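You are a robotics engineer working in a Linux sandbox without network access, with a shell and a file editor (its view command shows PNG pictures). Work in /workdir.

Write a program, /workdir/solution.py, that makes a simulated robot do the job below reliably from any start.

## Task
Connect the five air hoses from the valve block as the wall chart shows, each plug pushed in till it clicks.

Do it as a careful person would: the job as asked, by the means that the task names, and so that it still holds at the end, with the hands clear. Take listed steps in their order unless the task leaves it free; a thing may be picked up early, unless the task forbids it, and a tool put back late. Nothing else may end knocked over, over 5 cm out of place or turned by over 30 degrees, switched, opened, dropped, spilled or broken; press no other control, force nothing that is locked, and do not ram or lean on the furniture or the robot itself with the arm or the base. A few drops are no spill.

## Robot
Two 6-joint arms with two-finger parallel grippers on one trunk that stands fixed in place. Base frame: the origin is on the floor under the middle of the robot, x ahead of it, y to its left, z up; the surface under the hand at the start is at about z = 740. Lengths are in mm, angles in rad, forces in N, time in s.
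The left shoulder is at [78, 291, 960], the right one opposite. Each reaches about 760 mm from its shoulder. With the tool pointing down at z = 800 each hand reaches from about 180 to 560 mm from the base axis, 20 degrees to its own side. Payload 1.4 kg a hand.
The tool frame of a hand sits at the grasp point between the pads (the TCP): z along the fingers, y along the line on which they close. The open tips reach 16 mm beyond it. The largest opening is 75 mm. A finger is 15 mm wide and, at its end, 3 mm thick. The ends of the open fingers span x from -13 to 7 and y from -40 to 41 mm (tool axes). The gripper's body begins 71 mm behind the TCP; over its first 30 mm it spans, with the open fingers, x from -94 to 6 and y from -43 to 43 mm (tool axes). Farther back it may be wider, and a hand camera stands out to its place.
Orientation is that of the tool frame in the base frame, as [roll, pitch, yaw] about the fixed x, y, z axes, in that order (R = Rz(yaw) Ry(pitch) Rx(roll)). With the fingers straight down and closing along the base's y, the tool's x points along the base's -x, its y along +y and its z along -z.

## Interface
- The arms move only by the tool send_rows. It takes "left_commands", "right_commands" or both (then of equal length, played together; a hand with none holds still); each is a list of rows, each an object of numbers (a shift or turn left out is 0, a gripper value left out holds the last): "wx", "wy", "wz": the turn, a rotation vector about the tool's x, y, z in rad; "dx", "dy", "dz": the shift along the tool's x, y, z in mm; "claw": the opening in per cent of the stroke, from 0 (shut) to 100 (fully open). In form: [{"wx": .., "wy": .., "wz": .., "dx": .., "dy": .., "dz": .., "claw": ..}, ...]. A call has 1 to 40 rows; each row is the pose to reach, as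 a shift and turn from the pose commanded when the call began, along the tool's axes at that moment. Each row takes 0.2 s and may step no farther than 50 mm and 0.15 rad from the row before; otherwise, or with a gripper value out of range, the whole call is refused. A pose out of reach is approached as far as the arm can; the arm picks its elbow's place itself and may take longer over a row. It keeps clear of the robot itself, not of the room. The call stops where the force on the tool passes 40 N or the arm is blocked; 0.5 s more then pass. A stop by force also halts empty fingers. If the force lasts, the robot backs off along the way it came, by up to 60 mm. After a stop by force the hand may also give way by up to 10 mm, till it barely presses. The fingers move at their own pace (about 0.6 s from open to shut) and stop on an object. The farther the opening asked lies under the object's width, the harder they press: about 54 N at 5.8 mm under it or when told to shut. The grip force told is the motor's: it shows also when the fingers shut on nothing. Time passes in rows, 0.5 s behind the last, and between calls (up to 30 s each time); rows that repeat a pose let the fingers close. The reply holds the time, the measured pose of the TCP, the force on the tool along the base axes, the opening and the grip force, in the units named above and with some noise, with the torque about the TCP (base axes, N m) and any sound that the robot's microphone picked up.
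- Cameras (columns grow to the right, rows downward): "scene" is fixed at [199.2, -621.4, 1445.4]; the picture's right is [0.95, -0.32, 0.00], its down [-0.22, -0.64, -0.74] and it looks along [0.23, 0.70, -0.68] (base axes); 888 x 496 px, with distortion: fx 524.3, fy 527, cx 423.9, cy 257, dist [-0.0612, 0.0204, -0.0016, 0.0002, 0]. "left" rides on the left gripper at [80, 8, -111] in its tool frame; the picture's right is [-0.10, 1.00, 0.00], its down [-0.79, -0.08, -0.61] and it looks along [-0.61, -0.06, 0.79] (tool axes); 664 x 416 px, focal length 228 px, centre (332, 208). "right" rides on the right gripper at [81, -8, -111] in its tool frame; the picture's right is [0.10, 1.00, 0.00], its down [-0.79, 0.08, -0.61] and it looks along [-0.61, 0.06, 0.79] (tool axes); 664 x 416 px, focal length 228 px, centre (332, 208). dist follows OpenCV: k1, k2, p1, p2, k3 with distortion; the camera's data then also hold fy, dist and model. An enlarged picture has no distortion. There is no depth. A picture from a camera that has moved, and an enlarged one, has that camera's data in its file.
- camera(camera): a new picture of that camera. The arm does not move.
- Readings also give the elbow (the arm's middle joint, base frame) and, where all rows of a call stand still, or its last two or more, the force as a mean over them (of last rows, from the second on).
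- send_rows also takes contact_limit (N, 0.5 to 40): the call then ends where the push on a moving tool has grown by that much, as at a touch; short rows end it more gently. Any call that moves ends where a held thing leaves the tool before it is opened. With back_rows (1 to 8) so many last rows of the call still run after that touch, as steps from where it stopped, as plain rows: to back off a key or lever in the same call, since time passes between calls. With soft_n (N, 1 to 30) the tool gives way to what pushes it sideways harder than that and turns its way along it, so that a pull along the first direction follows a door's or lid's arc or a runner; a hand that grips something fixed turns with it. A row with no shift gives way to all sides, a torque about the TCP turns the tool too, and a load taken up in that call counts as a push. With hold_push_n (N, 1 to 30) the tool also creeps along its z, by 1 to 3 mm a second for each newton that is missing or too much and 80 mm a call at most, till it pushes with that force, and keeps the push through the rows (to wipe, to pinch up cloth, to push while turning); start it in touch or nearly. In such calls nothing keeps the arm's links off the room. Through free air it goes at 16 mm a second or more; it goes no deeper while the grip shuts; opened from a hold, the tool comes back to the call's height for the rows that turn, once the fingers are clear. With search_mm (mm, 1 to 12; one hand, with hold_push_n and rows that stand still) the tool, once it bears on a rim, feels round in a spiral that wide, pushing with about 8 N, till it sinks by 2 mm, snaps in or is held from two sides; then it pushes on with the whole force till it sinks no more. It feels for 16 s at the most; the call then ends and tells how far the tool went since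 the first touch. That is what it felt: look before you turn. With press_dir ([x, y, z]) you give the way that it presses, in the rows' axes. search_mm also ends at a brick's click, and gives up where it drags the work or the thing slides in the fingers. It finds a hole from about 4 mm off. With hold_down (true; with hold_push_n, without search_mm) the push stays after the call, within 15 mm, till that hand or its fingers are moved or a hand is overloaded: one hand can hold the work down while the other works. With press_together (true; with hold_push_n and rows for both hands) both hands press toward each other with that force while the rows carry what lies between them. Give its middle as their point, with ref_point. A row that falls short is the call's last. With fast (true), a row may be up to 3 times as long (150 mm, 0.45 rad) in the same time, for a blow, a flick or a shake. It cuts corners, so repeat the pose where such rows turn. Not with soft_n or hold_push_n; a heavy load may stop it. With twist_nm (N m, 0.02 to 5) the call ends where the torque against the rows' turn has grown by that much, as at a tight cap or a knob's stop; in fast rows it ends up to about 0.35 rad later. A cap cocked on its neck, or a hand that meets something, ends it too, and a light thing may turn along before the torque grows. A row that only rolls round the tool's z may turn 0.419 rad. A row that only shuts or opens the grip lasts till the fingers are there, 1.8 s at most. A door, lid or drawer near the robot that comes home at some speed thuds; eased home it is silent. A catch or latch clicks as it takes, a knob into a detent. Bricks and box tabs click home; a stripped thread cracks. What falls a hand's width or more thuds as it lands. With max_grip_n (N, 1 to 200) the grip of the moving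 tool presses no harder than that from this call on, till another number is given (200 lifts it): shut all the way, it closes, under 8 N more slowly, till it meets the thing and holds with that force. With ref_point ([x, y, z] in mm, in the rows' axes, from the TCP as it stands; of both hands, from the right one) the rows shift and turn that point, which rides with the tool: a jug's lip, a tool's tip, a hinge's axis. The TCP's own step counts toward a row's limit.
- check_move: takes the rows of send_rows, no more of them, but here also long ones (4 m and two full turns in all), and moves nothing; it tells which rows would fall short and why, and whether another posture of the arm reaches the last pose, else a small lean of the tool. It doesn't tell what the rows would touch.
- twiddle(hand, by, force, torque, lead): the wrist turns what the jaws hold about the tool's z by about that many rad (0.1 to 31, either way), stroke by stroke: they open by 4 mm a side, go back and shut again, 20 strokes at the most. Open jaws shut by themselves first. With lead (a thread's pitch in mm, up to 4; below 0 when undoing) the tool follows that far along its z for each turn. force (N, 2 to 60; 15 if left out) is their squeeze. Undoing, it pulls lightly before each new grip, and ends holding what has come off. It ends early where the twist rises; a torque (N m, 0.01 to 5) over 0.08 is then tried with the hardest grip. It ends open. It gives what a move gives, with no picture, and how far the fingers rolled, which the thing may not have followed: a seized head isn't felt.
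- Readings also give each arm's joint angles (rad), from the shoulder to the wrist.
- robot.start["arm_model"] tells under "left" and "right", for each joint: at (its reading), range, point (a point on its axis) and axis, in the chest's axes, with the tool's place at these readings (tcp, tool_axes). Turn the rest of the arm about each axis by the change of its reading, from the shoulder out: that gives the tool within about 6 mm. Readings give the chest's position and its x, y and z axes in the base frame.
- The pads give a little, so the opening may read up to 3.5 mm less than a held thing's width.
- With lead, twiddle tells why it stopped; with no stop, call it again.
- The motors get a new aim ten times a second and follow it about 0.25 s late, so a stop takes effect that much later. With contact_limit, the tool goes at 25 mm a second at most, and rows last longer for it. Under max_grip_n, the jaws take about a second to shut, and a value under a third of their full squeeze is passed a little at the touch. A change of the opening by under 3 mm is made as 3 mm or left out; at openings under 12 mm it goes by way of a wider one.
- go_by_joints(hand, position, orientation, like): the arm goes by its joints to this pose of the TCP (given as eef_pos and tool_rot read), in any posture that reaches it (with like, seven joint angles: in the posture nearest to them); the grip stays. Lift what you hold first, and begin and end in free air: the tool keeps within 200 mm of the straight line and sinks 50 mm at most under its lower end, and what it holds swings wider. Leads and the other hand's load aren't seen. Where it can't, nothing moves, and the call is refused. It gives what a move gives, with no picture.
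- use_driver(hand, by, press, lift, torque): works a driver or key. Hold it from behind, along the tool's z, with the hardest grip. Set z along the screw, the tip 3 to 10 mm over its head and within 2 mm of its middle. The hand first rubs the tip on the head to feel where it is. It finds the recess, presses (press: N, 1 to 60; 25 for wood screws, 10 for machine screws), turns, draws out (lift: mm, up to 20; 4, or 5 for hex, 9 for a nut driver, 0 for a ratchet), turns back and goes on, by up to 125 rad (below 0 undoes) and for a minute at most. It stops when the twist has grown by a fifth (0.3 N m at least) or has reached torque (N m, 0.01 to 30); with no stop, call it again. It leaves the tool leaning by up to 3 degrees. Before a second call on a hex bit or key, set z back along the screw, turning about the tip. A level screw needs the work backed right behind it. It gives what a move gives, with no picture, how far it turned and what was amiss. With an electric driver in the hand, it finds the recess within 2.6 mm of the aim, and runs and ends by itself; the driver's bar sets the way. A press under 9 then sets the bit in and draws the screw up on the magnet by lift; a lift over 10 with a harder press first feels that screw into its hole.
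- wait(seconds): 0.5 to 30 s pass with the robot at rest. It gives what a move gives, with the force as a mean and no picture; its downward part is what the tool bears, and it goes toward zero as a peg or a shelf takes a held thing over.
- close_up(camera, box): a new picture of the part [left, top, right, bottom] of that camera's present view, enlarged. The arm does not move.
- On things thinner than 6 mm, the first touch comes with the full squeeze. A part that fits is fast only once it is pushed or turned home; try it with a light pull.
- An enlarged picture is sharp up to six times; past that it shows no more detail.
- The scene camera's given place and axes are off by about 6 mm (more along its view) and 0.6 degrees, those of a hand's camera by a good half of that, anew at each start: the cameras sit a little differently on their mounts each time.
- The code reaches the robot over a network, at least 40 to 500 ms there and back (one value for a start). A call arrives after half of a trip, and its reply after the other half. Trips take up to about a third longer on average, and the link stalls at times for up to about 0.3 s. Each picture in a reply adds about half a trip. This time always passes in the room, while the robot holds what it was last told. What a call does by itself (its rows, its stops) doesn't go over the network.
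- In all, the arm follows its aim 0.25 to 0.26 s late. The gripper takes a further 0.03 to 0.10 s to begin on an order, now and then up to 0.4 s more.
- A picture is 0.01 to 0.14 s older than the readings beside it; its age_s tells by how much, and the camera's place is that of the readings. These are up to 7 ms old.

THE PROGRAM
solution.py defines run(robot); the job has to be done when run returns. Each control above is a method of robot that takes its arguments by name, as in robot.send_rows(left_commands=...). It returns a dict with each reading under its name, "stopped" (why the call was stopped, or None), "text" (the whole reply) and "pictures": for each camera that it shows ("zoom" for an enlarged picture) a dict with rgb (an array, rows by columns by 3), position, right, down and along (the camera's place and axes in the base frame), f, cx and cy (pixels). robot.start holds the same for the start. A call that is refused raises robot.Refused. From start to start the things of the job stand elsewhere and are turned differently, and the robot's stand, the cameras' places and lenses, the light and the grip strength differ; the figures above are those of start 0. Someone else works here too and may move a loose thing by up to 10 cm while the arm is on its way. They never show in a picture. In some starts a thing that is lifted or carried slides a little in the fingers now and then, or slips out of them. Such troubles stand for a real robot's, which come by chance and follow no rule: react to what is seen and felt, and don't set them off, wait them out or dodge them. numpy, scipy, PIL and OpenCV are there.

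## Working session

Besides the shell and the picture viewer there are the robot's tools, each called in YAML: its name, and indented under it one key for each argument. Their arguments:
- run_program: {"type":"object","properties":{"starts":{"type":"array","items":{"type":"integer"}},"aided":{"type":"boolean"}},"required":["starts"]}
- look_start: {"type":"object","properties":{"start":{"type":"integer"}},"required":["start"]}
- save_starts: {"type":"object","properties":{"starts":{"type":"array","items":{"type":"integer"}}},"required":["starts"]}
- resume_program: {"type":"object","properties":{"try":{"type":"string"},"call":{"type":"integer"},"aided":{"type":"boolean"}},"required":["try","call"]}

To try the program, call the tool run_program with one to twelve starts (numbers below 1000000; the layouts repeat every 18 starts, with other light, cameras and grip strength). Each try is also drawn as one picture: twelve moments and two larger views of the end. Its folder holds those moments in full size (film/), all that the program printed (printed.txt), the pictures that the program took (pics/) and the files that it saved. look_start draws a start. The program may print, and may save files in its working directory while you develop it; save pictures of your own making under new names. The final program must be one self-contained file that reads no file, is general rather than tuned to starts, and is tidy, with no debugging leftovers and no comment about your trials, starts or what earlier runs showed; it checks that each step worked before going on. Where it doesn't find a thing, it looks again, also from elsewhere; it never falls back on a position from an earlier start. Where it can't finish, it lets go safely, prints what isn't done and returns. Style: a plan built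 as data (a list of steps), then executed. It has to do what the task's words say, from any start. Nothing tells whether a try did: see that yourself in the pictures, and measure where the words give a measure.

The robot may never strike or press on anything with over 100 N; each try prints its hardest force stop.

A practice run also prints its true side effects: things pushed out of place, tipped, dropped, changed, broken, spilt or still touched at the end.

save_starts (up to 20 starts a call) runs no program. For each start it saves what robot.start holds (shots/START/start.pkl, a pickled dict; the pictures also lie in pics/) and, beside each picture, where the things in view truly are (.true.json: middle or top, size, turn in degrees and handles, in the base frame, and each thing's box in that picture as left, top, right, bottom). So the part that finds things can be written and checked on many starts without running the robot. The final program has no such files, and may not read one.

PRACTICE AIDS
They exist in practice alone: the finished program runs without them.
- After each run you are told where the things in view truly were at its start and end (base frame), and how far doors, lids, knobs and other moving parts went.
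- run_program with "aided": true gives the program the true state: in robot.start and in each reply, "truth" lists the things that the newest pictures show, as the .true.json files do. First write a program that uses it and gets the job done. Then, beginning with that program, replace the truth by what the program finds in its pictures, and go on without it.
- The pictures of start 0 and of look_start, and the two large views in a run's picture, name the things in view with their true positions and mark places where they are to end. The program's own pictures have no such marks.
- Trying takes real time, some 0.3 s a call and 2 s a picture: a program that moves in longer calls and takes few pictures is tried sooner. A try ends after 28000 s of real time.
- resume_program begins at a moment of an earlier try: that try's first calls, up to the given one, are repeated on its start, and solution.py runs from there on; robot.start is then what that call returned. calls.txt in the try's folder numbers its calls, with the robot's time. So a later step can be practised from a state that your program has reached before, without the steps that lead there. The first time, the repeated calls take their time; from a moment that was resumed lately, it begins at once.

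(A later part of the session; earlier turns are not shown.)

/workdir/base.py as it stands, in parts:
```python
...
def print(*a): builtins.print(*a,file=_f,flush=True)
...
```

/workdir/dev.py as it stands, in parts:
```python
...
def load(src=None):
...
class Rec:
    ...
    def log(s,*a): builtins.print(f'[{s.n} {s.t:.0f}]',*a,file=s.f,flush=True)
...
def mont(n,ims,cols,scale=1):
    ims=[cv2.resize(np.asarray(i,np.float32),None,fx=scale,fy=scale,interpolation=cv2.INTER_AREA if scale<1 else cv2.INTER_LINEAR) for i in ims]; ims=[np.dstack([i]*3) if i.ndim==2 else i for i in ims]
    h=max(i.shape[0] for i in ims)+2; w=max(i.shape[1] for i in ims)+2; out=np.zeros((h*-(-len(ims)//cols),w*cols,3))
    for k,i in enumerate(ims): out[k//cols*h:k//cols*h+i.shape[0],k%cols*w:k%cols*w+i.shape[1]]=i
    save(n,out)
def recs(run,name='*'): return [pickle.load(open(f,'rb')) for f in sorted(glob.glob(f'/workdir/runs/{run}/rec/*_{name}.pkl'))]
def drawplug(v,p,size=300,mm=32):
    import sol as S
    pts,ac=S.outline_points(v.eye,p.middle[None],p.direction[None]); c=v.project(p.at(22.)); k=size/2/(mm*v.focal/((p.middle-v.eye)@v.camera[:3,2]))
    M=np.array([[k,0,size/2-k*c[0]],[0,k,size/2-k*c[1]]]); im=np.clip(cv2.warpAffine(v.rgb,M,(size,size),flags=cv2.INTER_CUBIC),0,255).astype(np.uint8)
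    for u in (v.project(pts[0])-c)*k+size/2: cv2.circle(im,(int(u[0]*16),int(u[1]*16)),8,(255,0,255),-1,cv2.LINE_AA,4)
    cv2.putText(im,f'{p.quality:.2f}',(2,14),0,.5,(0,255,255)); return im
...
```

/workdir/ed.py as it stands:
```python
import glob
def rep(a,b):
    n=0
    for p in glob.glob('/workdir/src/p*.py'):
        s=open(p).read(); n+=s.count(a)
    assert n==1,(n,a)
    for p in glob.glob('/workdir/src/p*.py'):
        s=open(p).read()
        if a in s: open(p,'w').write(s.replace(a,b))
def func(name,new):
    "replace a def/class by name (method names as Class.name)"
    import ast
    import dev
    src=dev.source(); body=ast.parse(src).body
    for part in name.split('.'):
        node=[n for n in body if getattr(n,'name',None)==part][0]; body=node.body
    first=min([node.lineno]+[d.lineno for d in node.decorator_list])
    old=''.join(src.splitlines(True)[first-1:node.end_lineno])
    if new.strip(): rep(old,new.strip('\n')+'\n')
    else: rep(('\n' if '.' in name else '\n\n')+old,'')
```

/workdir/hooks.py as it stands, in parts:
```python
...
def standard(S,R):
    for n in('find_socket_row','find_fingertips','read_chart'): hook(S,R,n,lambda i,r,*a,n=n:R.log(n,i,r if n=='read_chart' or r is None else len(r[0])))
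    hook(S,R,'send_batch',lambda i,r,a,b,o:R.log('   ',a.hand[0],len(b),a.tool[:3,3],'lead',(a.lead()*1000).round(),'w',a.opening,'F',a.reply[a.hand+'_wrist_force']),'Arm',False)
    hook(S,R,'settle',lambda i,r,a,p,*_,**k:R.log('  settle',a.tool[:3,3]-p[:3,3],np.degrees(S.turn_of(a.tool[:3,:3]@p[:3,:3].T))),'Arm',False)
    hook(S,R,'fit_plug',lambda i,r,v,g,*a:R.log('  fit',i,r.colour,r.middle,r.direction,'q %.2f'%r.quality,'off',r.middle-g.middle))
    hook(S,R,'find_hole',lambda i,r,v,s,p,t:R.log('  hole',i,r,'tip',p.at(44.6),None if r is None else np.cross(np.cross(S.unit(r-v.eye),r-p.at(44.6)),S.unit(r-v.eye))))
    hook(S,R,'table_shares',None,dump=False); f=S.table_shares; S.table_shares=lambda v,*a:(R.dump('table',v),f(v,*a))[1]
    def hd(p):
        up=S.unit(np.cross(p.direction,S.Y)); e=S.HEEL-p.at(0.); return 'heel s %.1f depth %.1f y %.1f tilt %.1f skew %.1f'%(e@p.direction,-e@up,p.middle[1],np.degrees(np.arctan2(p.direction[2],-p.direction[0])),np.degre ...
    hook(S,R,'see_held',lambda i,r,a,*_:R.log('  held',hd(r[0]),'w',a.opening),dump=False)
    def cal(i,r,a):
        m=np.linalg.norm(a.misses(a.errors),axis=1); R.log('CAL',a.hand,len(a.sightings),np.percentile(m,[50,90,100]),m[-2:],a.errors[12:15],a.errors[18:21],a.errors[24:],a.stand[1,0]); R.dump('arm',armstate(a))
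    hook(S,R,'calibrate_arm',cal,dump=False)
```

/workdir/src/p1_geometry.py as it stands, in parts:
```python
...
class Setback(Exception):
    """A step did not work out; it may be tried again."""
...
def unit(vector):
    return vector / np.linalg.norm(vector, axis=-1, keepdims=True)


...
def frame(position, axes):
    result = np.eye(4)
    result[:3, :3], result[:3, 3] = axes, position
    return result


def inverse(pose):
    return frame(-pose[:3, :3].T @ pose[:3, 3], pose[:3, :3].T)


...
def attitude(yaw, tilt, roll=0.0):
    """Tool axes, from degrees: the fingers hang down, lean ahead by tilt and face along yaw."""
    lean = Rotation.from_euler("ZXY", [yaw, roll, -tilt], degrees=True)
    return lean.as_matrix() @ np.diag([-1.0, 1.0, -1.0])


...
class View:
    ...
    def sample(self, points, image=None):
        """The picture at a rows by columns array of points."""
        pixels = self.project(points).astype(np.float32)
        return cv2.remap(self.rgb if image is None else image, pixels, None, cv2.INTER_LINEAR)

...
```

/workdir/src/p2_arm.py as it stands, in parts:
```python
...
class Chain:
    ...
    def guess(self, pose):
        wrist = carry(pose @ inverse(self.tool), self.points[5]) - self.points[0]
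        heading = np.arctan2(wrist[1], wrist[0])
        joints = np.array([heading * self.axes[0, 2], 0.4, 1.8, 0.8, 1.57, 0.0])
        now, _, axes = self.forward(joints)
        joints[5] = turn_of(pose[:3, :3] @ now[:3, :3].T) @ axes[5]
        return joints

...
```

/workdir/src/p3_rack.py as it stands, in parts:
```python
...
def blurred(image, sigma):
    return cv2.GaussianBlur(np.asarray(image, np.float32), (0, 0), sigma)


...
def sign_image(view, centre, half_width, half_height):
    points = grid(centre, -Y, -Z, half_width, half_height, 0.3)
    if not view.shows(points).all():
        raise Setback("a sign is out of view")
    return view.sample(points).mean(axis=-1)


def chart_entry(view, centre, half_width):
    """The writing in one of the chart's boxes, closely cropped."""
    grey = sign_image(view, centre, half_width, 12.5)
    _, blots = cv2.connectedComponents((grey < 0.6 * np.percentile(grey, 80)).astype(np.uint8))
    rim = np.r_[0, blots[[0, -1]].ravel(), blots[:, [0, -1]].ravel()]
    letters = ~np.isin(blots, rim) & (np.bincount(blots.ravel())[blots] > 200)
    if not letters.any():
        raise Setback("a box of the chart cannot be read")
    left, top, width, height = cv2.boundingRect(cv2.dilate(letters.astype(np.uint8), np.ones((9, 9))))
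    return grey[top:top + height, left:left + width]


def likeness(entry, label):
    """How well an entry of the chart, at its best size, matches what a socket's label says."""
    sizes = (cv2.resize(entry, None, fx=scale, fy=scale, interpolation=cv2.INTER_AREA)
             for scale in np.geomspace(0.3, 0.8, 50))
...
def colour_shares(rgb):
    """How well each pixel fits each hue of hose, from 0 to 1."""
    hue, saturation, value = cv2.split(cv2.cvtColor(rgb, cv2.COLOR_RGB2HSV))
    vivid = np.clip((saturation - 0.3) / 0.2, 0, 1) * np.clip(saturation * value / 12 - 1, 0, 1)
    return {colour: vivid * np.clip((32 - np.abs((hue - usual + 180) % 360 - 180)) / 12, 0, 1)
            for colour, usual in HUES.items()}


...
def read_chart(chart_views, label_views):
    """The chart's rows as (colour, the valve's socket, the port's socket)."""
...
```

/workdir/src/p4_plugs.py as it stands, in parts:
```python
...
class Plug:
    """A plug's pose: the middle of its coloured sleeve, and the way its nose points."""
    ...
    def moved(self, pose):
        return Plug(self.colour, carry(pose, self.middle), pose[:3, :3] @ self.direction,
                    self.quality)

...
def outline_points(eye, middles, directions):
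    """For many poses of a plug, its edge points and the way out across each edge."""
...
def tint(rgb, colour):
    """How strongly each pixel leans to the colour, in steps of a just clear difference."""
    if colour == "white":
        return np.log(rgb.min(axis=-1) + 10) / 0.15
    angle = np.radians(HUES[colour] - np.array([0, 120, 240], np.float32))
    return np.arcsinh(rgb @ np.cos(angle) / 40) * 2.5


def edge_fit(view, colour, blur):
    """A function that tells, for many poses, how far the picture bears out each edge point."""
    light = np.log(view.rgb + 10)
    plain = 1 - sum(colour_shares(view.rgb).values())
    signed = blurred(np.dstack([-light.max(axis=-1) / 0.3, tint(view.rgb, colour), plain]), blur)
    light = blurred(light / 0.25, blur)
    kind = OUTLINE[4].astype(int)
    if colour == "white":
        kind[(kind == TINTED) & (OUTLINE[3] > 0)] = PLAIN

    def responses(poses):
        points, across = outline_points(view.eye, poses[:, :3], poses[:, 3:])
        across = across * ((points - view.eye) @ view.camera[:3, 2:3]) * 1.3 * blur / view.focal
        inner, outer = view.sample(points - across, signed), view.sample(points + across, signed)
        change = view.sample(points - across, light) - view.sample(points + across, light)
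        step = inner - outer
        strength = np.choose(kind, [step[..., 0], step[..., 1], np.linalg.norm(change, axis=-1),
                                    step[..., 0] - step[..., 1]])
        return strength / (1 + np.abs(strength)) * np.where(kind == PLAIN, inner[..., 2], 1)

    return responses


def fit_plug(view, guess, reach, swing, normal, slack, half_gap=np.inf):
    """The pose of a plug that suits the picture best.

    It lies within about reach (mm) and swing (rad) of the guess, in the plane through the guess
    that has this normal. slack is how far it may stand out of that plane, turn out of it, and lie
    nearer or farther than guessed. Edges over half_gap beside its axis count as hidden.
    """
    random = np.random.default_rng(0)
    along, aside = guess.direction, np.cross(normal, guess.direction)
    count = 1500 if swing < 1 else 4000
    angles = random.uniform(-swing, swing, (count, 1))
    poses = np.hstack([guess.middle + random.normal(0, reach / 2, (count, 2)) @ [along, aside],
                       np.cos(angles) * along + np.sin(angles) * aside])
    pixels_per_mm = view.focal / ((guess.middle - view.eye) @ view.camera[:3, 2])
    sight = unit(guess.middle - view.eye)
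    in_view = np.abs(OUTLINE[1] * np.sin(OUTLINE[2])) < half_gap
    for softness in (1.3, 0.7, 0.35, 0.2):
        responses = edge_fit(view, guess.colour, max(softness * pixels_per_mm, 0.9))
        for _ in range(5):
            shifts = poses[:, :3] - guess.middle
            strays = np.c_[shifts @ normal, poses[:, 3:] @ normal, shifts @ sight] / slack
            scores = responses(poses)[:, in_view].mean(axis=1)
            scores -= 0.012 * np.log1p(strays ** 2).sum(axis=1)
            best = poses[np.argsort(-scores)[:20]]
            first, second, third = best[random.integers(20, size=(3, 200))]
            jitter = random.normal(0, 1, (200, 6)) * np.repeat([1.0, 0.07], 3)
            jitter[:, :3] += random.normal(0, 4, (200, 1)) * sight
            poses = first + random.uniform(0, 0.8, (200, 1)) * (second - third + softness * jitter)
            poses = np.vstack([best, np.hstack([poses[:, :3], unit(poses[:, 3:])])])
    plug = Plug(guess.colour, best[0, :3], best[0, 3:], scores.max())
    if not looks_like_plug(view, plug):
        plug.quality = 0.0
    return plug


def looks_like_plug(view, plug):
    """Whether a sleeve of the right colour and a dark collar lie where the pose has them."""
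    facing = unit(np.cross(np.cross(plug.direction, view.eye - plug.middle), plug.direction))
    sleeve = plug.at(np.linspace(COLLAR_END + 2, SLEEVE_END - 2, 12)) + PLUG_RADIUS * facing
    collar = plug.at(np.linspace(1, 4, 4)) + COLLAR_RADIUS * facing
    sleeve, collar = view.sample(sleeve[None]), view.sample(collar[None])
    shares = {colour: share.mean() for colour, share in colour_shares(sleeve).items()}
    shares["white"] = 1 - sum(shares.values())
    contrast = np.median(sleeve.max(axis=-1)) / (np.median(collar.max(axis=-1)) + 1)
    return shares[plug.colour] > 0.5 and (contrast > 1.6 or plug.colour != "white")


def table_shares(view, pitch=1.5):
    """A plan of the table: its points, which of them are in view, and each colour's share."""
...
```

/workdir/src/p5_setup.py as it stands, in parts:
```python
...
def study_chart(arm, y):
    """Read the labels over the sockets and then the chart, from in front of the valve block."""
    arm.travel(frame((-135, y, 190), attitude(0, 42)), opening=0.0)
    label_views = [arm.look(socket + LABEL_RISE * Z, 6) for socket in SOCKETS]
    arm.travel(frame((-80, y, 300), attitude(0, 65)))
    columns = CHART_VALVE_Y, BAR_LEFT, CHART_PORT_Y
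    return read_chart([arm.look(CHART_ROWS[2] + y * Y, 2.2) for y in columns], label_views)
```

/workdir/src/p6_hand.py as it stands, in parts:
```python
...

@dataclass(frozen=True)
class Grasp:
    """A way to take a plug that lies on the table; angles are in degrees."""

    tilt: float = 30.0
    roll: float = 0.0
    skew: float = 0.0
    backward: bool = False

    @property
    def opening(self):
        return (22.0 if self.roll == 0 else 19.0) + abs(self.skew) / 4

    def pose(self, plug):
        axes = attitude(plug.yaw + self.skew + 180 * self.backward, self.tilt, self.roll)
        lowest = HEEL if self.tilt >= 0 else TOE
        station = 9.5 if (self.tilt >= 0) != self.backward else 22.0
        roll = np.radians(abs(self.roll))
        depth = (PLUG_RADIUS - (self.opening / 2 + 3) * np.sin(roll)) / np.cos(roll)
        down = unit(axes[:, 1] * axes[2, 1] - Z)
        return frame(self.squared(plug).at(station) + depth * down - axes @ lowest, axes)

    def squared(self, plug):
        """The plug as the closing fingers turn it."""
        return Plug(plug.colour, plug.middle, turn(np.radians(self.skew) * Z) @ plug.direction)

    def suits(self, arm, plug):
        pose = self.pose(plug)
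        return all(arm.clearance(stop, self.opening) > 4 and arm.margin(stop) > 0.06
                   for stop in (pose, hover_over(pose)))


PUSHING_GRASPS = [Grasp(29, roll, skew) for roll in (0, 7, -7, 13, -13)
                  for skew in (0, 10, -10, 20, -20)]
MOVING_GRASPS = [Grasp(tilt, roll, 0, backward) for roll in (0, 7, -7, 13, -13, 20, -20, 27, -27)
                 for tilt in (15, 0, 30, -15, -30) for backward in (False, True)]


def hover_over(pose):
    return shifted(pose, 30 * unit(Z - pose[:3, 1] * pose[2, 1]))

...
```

View /workdir/v/a.png

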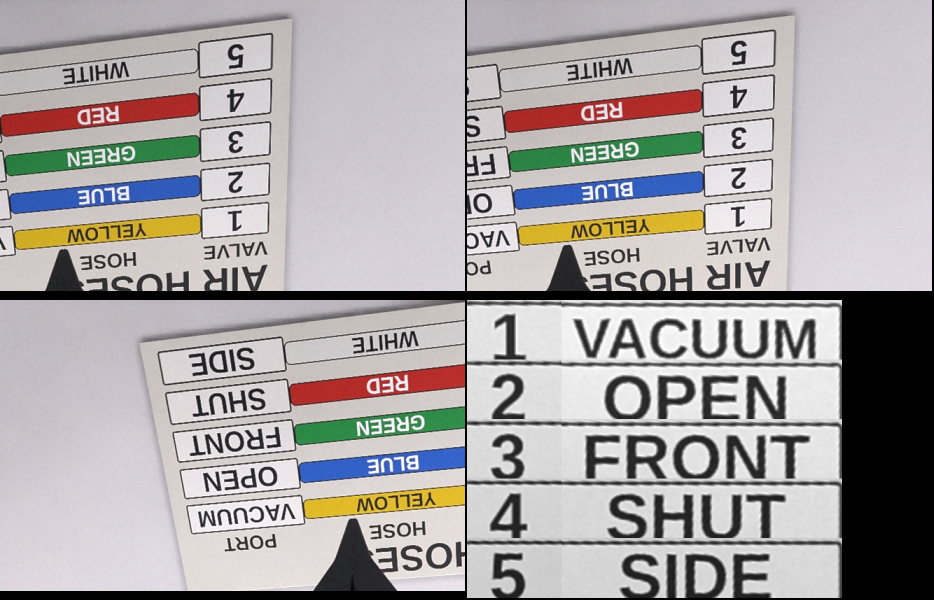

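```bash
cd /workdir && python - <<'EOF'
from ed import *
func('chart_entry','''
def chart_entry(view, centre, half_width):
    """The writing in one of the chart's boxes, closely cropped."""
    grey = sign_image(view, centre, half_width, 19.0)
    ink = (grey < 0.6 * np.percentile(grey, 80)).astype(np.uint8)
    _, blots, sizes, _ = cv2.connectedComponentsWithStats(ink)
    rim = np.r_[0, blots[[0, -1]].ravel(), blots[:, [0, -1]].ravel()]
    heights = sizes[blots, cv2.CC_STAT_HEIGHT] / len(grey)
    letters = ~np.isin(blots, rim) & (heights > 0.3) & (sizes[blots, cv2.CC_STAT_AREA] > 300)
    if not letters.any():
        raise Setback("a box of the chart cannot be read")
    writing = cv2.dilate(letters.astype(np.uint8), np.ones((9, 9)))
    left, top, width, height = cv2.boundingRect(writing)
    return grey[top:top + height, left:left + width]
''')
rep("frame((-80, y, 300), attitude(0, 65))","frame((-80, y, 315), attitude(0, 65))")
EOF
cat > t4.py <<'EOF'
from dev import *
S=load()
for run in('014_start9','014_start0'):
    a,k,r=recs(run,'read_chart')[0]; print(S.read_chart(*a))
h=recs('014_start0','fit_plug')[14:16]+recs('014_start9','fit_plug')[5:7]
ims=[]
for a,k,r in h:
    v,g=a[:2]; p=S.fit_plug(*a)
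    ims+=[drawplug(v,p,400,18)]
    print(r.quality,p.quality,np.degrees(np.arccos(p.direction@g.direction)))
for a,k,r in h[:1]:
    v,g=a[:2]; ims+=[drawplug(v,g,400,18)]
    rs=S.edge_fit(v,'white',2.)
    for p in(g,r):
        x=rs(np.r_[p.middle,p.direction][None])[0]; print([round(float(s.mean()),2) for s in np.split(x,np.cumsum([10,12,16,18,16,4,10,6]))])
mont('v/a.png',ims,3,1)
EOF
python t4.py
```

```text
[('yellow', 2, 7), ('blue', 3, 0), ('green', 4, 9), ('red', 5, 1), ('white', 6, 8)]
[('yellow', 2, 7), ('blue', 3, 0), ('green', 4, 9), ('red', 5, 1), ('white', 6, 8)]
0.5179159 0.5179159 12.865301834823482
0.5038305 0.5038305 1.1544771998669667
0.57542574 0.57542574 1.2751875782066382
0.57955945 0.57955945 0.8709227771864283
[0.64, 0.41, 0.76, 0.27, 0.44, 0.63, 0.37, 0.15, 0.43]
[0.65, 0.48, 0.86, 0.29, 0.44, 0.26, 0.3, 0.21, 0.47]
```

View /workdir/v/a.png

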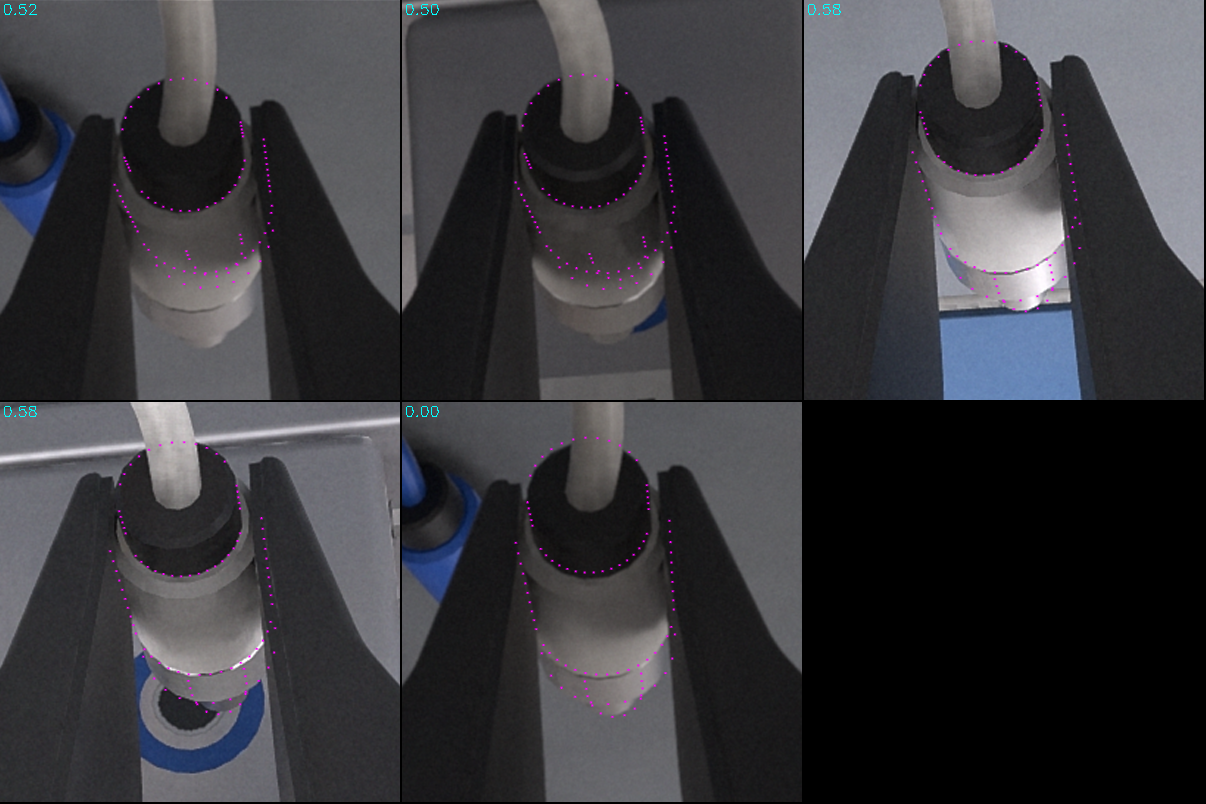

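```bash
cd /workdir && python - <<'EOF'
from ed import *
func('edge_fit','''
def edge_fit(view, colour, blur):
    """A function that tells, for many poses, how far the picture bears out each edge point."""
    light = np.log(view.rgb + 10)
    plain = 1 - sum(colour_shares(view.rgb).values())
    signed = blurred(np.dstack([-light.max(axis=-1) / 0.3, tint(view.rgb, colour), plain]), blur)
    detail = (blurred(light, blur) - blurred(light, 3 * blur)) / 0.1
    kind = OUTLINE[4].astype(int)
    if colour == "white":
        kind[(kind == TINTED) & (OUTLINE[3] > 0)] = PLAIN
    on_nose = OUTLINE[0] > SHOULDER_END

    def responses(poses):
        middles, directions = poses[:, :3], poses[:, 3:]
        points, across = outline_points(view.eye, middles, directions)
        across = across * ((points - view.eye) @ view.camera[:3, 2:3]) * 1.3 * blur / view.focal
        inner, outer = view.sample(points - across, signed), view.sample(points + across, signed)
        change = view.sample(points - across, detail) - view.sample(points + across, detail)
        step = inner - outer
        strength = np.choose(kind, [step[..., 0], step[..., 1], np.linalg.norm(change, axis=-1),
                                    step[..., 0] - step[..., 1]])
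        strength = strength / (1 + np.abs(strength)) * np.where(kind == PLAIN, inner[..., 2], 1)
        shoulders = (middles + (SHOULDER_END - SLEEVE_MIDDLE) * directions - view.eye)[:, None]
        rays = points[:, on_nose] - view.eye
        shares = (shoulders @ directions[..., None]) / (rays @ directions[..., None] + 1e-9)
        passing = np.linalg.norm(shares * rays - shoulders, axis=-1)
        strength[:, on_nose] *= (passing > PLUG_RADIUS) | (shares[..., 0] > 1)
        return strength

    return responses
''')
func('fit_plug','''
def fit_plug(view, guess, reach, swing, normal, slack, half_gap=np.inf):
    """The pose of a plug that suits the picture best.

    It lies within about reach (mm) and swing (rad) of the guess, in the plane through the guess
    that has this normal. slack is how far it may stand out of that plane, turn out of it, and lie
    nearer or farther than guessed. Edges over half_gap beside its axis count as hidden.
    """
    def swung(middles, direction, angles, pivot):
        turned = np.cos(angles) * direction + np.sin(angles) * np.cross(normal, direction)
        return np.hstack([middles + (SLEEVE_MIDDLE - pivot) * (turned - direction), unit(turned)])

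    random = np.random.default_rng(0)
    count = 1500 if swing < 1 else 4000
    plane = [guess.direction, np.cross(normal, guess.direction)]
    poses = swung(guess.middle + random.normal(0, reach / 2, (count, 2)) @ plane, guess.direction,
                  random.uniform(-swing, swing, (count, 1)), SLEEVE_MIDDLE)
    pixels_per_mm = view.focal / ((guess.middle - view.eye) @ view.camera[:3, 2])
    sight = unit(guess.middle - view.eye)
    in_view = np.abs(OUTLINE[1] * np.sin(OUTLINE[2])) < half_gap
    for softness in (1.3, 0.7, 0.35, 0.2):
        responses = edge_fit(view, guess.colour, max(softness * pixels_per_mm, 0.9))
        for _ in range(5):
            shifts = poses[:, :3] - guess.middle
            strays = np.c_[shifts @ normal, poses[:, 3:] @ normal, shifts @ sight] / slack
            scores = responses(poses)[:, in_view].mean(axis=1)
            scores -= 0.012 * np.log1p(strays ** 2).sum(axis=1)
            best = poses[np.argsort(-scores)[:20]]
            first, second, third = best[random.integers(20, size=(3, 200))]
            jitter = random.normal(0, 1, (200, 6)) * np.repeat([1.0, 0.07], 3)
            jitter[:, :3] += random.normal(0, 4, (200, 1)) * sight
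            poses = first + random.uniform(0, 0.8, (200, 1)) * (second - third + softness * jitter)
            poses = np.vstack([best, np.hstack([poses[:, :3], unit(poses[:, 3:])])])
        angles = np.linspace(-0.3, 0.3, 61)[:, None]
        poses = np.vstack([poses, swung(best[0, :3], best[0, 3:], angles, COLLAR_END)])
    plug = Plug(guess.colour, best[0, :3], best[0, 3:], scores.max())
    if not looks_like_plug(view, plug):
        plug.quality = 0.0
    return plug
''')
func('looks_like_plug','''
def looks_like_plug(view, plug):
    """Whether a sleeve of the right colour and a dark collar lie where the pose has them."""
    facing = unit(np.cross(np.cross(plug.direction, view.eye - plug.middle), plug.direction))
    sleeve = plug.at(np.linspace(COLLAR_END + 1, SLEEVE_END - 1, 12)) + PLUG_RADIUS * facing
    collar = plug.at(np.linspace(1, 4, 4)) + COLLAR_RADIUS * facing
    sleeve, collar = view.sample(sleeve[None]), view.sample(collar[None])
    shares = {colour: share.mean() for colour, share in colour_shares(sleeve).items()}
    if plug.colour in shares:
        return shares[plug.colour] > 0.3
    contrast = np.percentile(sleeve.max(axis=-1), 75) / (np.median(collar.max(axis=-1)) + 1)
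    return sum(shares.values()) < 0.5 and contrast > 1.6
''')
EOF
cat > t5.py <<'EOF'
from dev import *
S=load()
ims=[]
for run in sys.argv[1:]:
  for a,k,r in recs(run,'fit_plug')[:22]:
    v,g=a[:2]; p=S.fit_plug(*a)
    print('%s%s %.2f>%.2f %.1f %.0f|'%('H' if len(a)>6 else 'S' if a[3]>1 else 'L',g.colour[0],r.quality,p.quality,np.linalg.norm(p.middle-r.middle),np.degrees(np.arccos(min(1,p.direction@r.direction)))),end=' ')
    ims.append(drawplug(v,p,150,20 if len(a)>6 else 32))
  print()
mont('v/a.png',ims,10,1)
EOF
time python t5.py 014_start0 014_start9 015_start0
```

```text
Sw 0.55>0.58 0.3 0| Sw 0.19>0.23 3.5 11| Sw 0.00>0.28 4.4 94| Sw 0.27>0.28 0.9 7| Sw 0.00>0.19 0.7 2| Sw 0.00>0.00 2.3 22| Sw 0.00>0.00 9.6 172| Sw 0.00>0.21 6.7 52| Sw 0.00>0.00 5.5 14| Sw 0.00>0.00 0.3 3| Sw 0.00>0.00 17.0 24| Sw 0.00>0.26 6.0 148| Lw 0.58>0.62 0.2 0| Lw 0.54>0.53 0.3 0| Hw 0.52>0.54 2.3 12| Hw 0.50>0.52 5.1 29| Sr 0.52>0.53 0.6 2| Lr 0.55>0.56 0.1 0| Lr 0.51>0.51 0.3 0| Hr 0.54>0.54 1.4 1| Hr 0.51>0.50 0.1 0| Hr 0.52>0.49 0.1 1| 
Sw 0.69>0.71 0.3 0| Sw 0.18>0.19 0.2 0| Sw 0.49>0.53 0.3 5| Lw 0.56>0.61 0.9 0| Lw 0.52>0.33 6.8 4| Hw 0.58>0.58 0.2 1| Hw 0.58>0.58 0.0 1| Hw 0.57>0.58 0.1 1| Hw 0.57>0.58 0.1 0| Hw 0.57>0.58 0.1 0| Hw 0.58>0.58 0.1 1| Hw 0.57>0.56 0.8 6| Hw 0.53>0.57 0.1 1| 
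Sr 0.52>0.54 0.2 3| Lr 0.55>0.56 0.2 1| Lr 0.51>0.52 0.0 0| Hr 0.57>0.57 0.4 1| Hr 0.59>0.58 0.1 0| Hr 0.55>0.54 0.2 0| Hr 0.53>0.52 0.0 0| Hr 0.53>0.53 0.2 0| Hr 0.53>0.52 0.0 0| Hr 0.53>0.54 0.1 0| Hr 0.53>0.52 0.1 0| Hr 0.56>0.55 0.1 1| Hr 0.53>0.53 0.0 0| Hr 0.54>0.55 0.1 0| Hr 0.53>0.52 0.0 0| Hr 0.58>0.57 0.1 0| Hr 0.52>0.53 0.1 1| Hr 0.56>0.57 0.1 0| Hr 0.53>0.52 0.1 0| Hr 0.59>0.59 0.1 1| Hr 0.54>0.54 0.1 1| Hr 0.59>0.56 0.2 1| 
real	0m32.617s
user	0m31.687s
sys	0m1.643s
```

View /workdir/v/a.png

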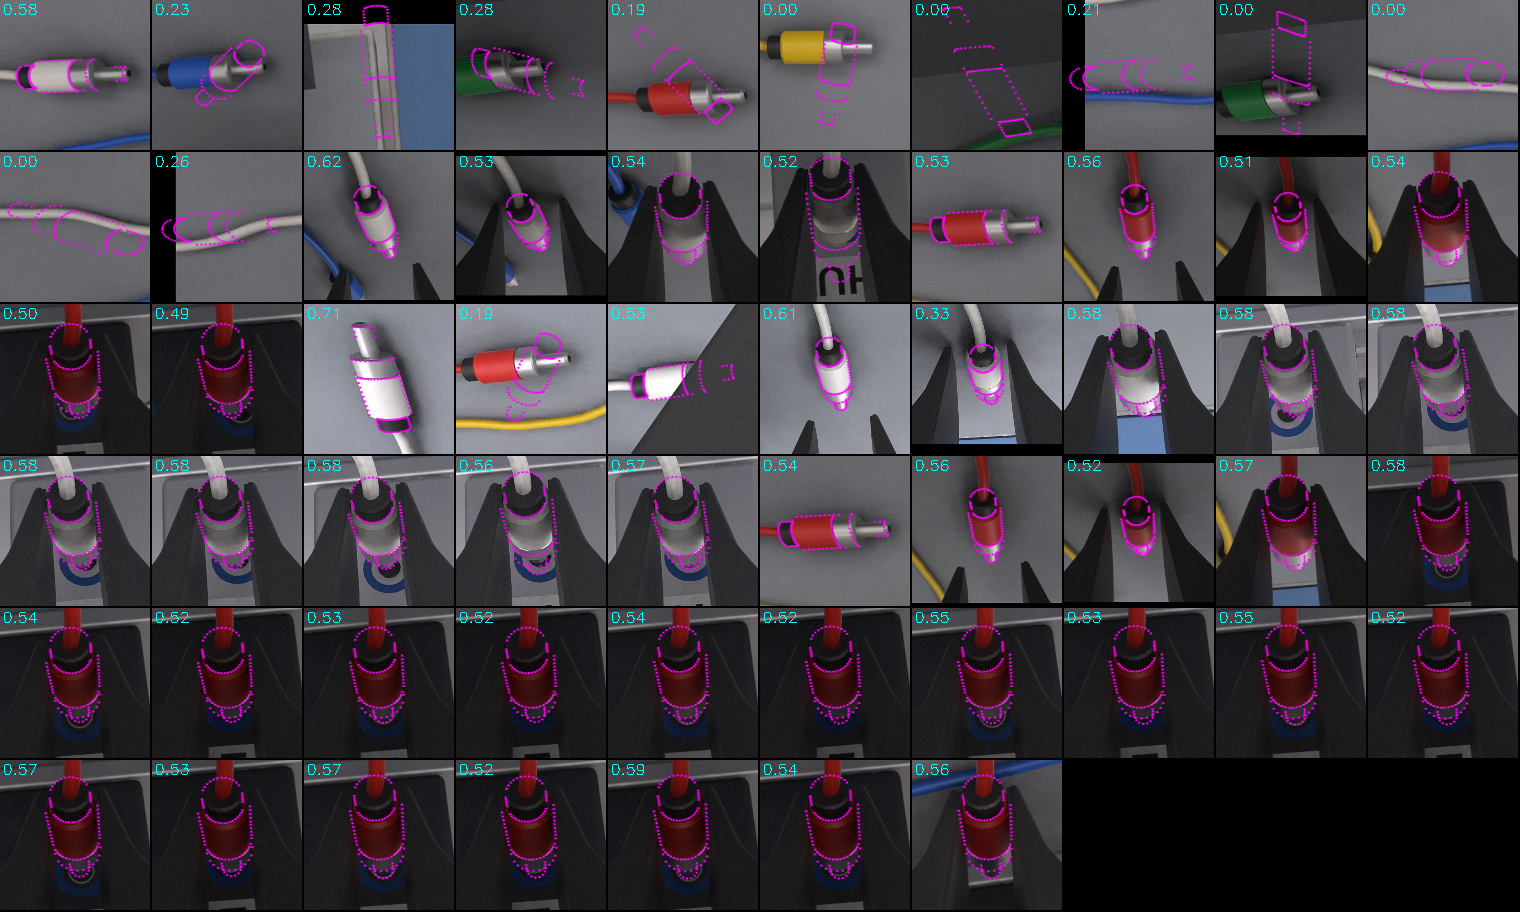

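```bash
cd /workdir && python - <<'EOF'
from ed import *
func('fit_plug','''
@dataclass(frozen=True)
class Leeway:
    """How far a plug may be from a guess, in mm and rad: how widely it is sought in the guess's
    plane, and by how much it is likely to rise or tip out of that plane, to lie nearer or farther
    than guessed, and to have turned."""

    reach: float
    swing: float
    rise: float = 2.0
    tip: float = 0.05
    depth: float = 50.0
    turn: float = np.inf


def fit_plug(view, guess, leeway, normal=Z, half_gap=np.inf):
    """The pose of a plug that suits the picture best, near the plane through the guess that has
    this normal. Edges that lie over half_gap beside its axis count as hidden."""
    def swung(middles, direction, angles, pivot):
        turned = np.cos(angles) * direction + np.sin(angles) * np.cross(normal, direction)
        return np.hstack([middles + (SLEEVE_MIDDLE - pivot) * (turned - direction), unit(turned)])

    def evolve(poses, stages):
        for softness, responses in stages:
            for _ in range(5):
                shifts, directions = poses[:, :3] - guess.middle, poses[:, 3:]
                strays = np.c_[shifts @ normal / leeway.rise, directions @ normal / leeway.tip,
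                               shifts @ sight / leeway.depth, directions @ aside / leeway.turn]
                scores = responses(poses)[:, in_view].mean(axis=1)
                scores -= 0.012 * np.log1p(strays ** 2).sum(axis=1)
                best = poses[np.argsort(-scores)[:20]]
                first, second, third = best[random.integers(20, size=(3, 200))]
                jitter = random.normal(0, softness, (200, 6)) * np.repeat([1.0, 0.07], 3)
                jitter[:, :3] += random.normal(0, 4 * softness, (200, 1)) * sight
                poses = first + random.uniform(0, 0.8, (200, 1)) * (second - third + jitter)
                poses = np.vstack([best, np.hstack([poses[:, :3], unit(poses[:, 3:])])])
            angles = np.linspace(-0.3, 0.3, 61)[:, None]
            poses = np.vstack([poses, swung(best[0, :3], best[0, 3:], angles, COLLAR_END)])
        plug = Plug(guess.colour, best[0, :3], best[0, 3:])
        plug.quality = scores.max() * looks_like_plug(view, plug)
        return plug

    random = np.random.default_rng(0)
    sight, aside = unit(guess.middle - view.eye), np.cross(normal, guess.direction)
    in_view = np.abs(OUTLINE[1] * np.sin(OUTLINE[2])) < half_gap
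    count = 1500 if leeway.swing < 1 else 4000
    shifts = random.normal(0, leeway.reach / 2, (count, 2)) @ [guess.direction, aside]
    angles = random.uniform(-leeway.swing, leeway.swing, (count, 1))
    seeds = swung(guess.middle + shifts, guess.direction, angles, SLEEVE_MIDDLE)
    pixels_per_mm = view.focal / ((guess.middle - view.eye) @ view.camera[:3, 2])
    stages = [(softness, edge_fit(view, guess.colour, max(softness * pixels_per_mm, 0.9)))
              for softness in (1.3, 0.7, 0.35, 0.2)]
    return max(evolve(seeds, stages), evolve(seeds, stages[2:]), key=lambda plug: plug.quality)
''')
EOF
cat > t5.py <<'EOF'
from dev import *
S=load()
ims=[]
for run in sys.argv[1:]:
  for a,k,r in recs(run,'fit_plug')[:16]:
    v,g=a[:2]; H=len(a)>6
    if H and len(ims)==15: g=prev.moved(S.inverse(pv.camera)).moved(v.camera)
    p=S.fit_plug(v,g,S.Leeway(a[2],a[3],*a[5],turn=.02 if H else np.inf),a[4],*a[6:]); prev,pv=p,v
    print('%s%s %.2f>%.2f %.1f %.0f|'%('H' if len(a)>6 else 'S' if a[3]>1 else 'L',g.colour[0],r.quality,p.quality,np.linalg.norm(p.middle-r.middle),np.degrees(np.arccos(min(1,p.direction@r.direction)))),end=' ')
    ims.append(drawplug(v,p,150,20 if len(a)>6 else 32))
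  print()
mont('v/a.png',ims[12:],9,1)
EOF
time python t5.py 014_start0 014_start9
```

```text
Sw 0.55>0.58 0.3 0| Sw 0.19>0.23 3.5 11| Sw 0.00>0.28 4.2 94| Sw 0.27>0.28 1.0 7| Sw 0.00>0.19 0.7 2| Sw 0.00>0.00 2.3 22| Sw 0.00>0.00 9.6 172| Sw 0.00>0.21 6.7 52| Sw 0.00>0.26 4.8 143| Sw 0.00>0.00 0.3 3| Sw 0.00>0.00 17.0 24| Sw 0.00>0.26 6.0 148| Lw 0.58>0.62 0.3 0| Lw 0.54>0.53 0.2 0| Hw 0.52>0.53 2.5 12| Hw 0.50>0.52 2.2 11| 
Sw 0.69>0.71 0.3 0| Sw 0.18>0.19 0.2 0| Sw 0.49>0.53 0.3 5| Lw 0.56>0.61 0.4 0| Lw 0.52>0.54 0.1 1| Hw 0.58>0.58 0.5 1| Hw 0.58>0.57 0.2 0| Hw 0.57>0.58 0.1 1| Hw 0.57>0.58 0.0 0| Hw 0.57>0.58 0.1 0| Hw 0.58>0.59 0.1 1| Hw 0.57>0.57 0.1 2| Hw 0.53>0.56 0.1 1| 
real	0m24.587s
user	0m23.934s
sys	0m1.403s
```

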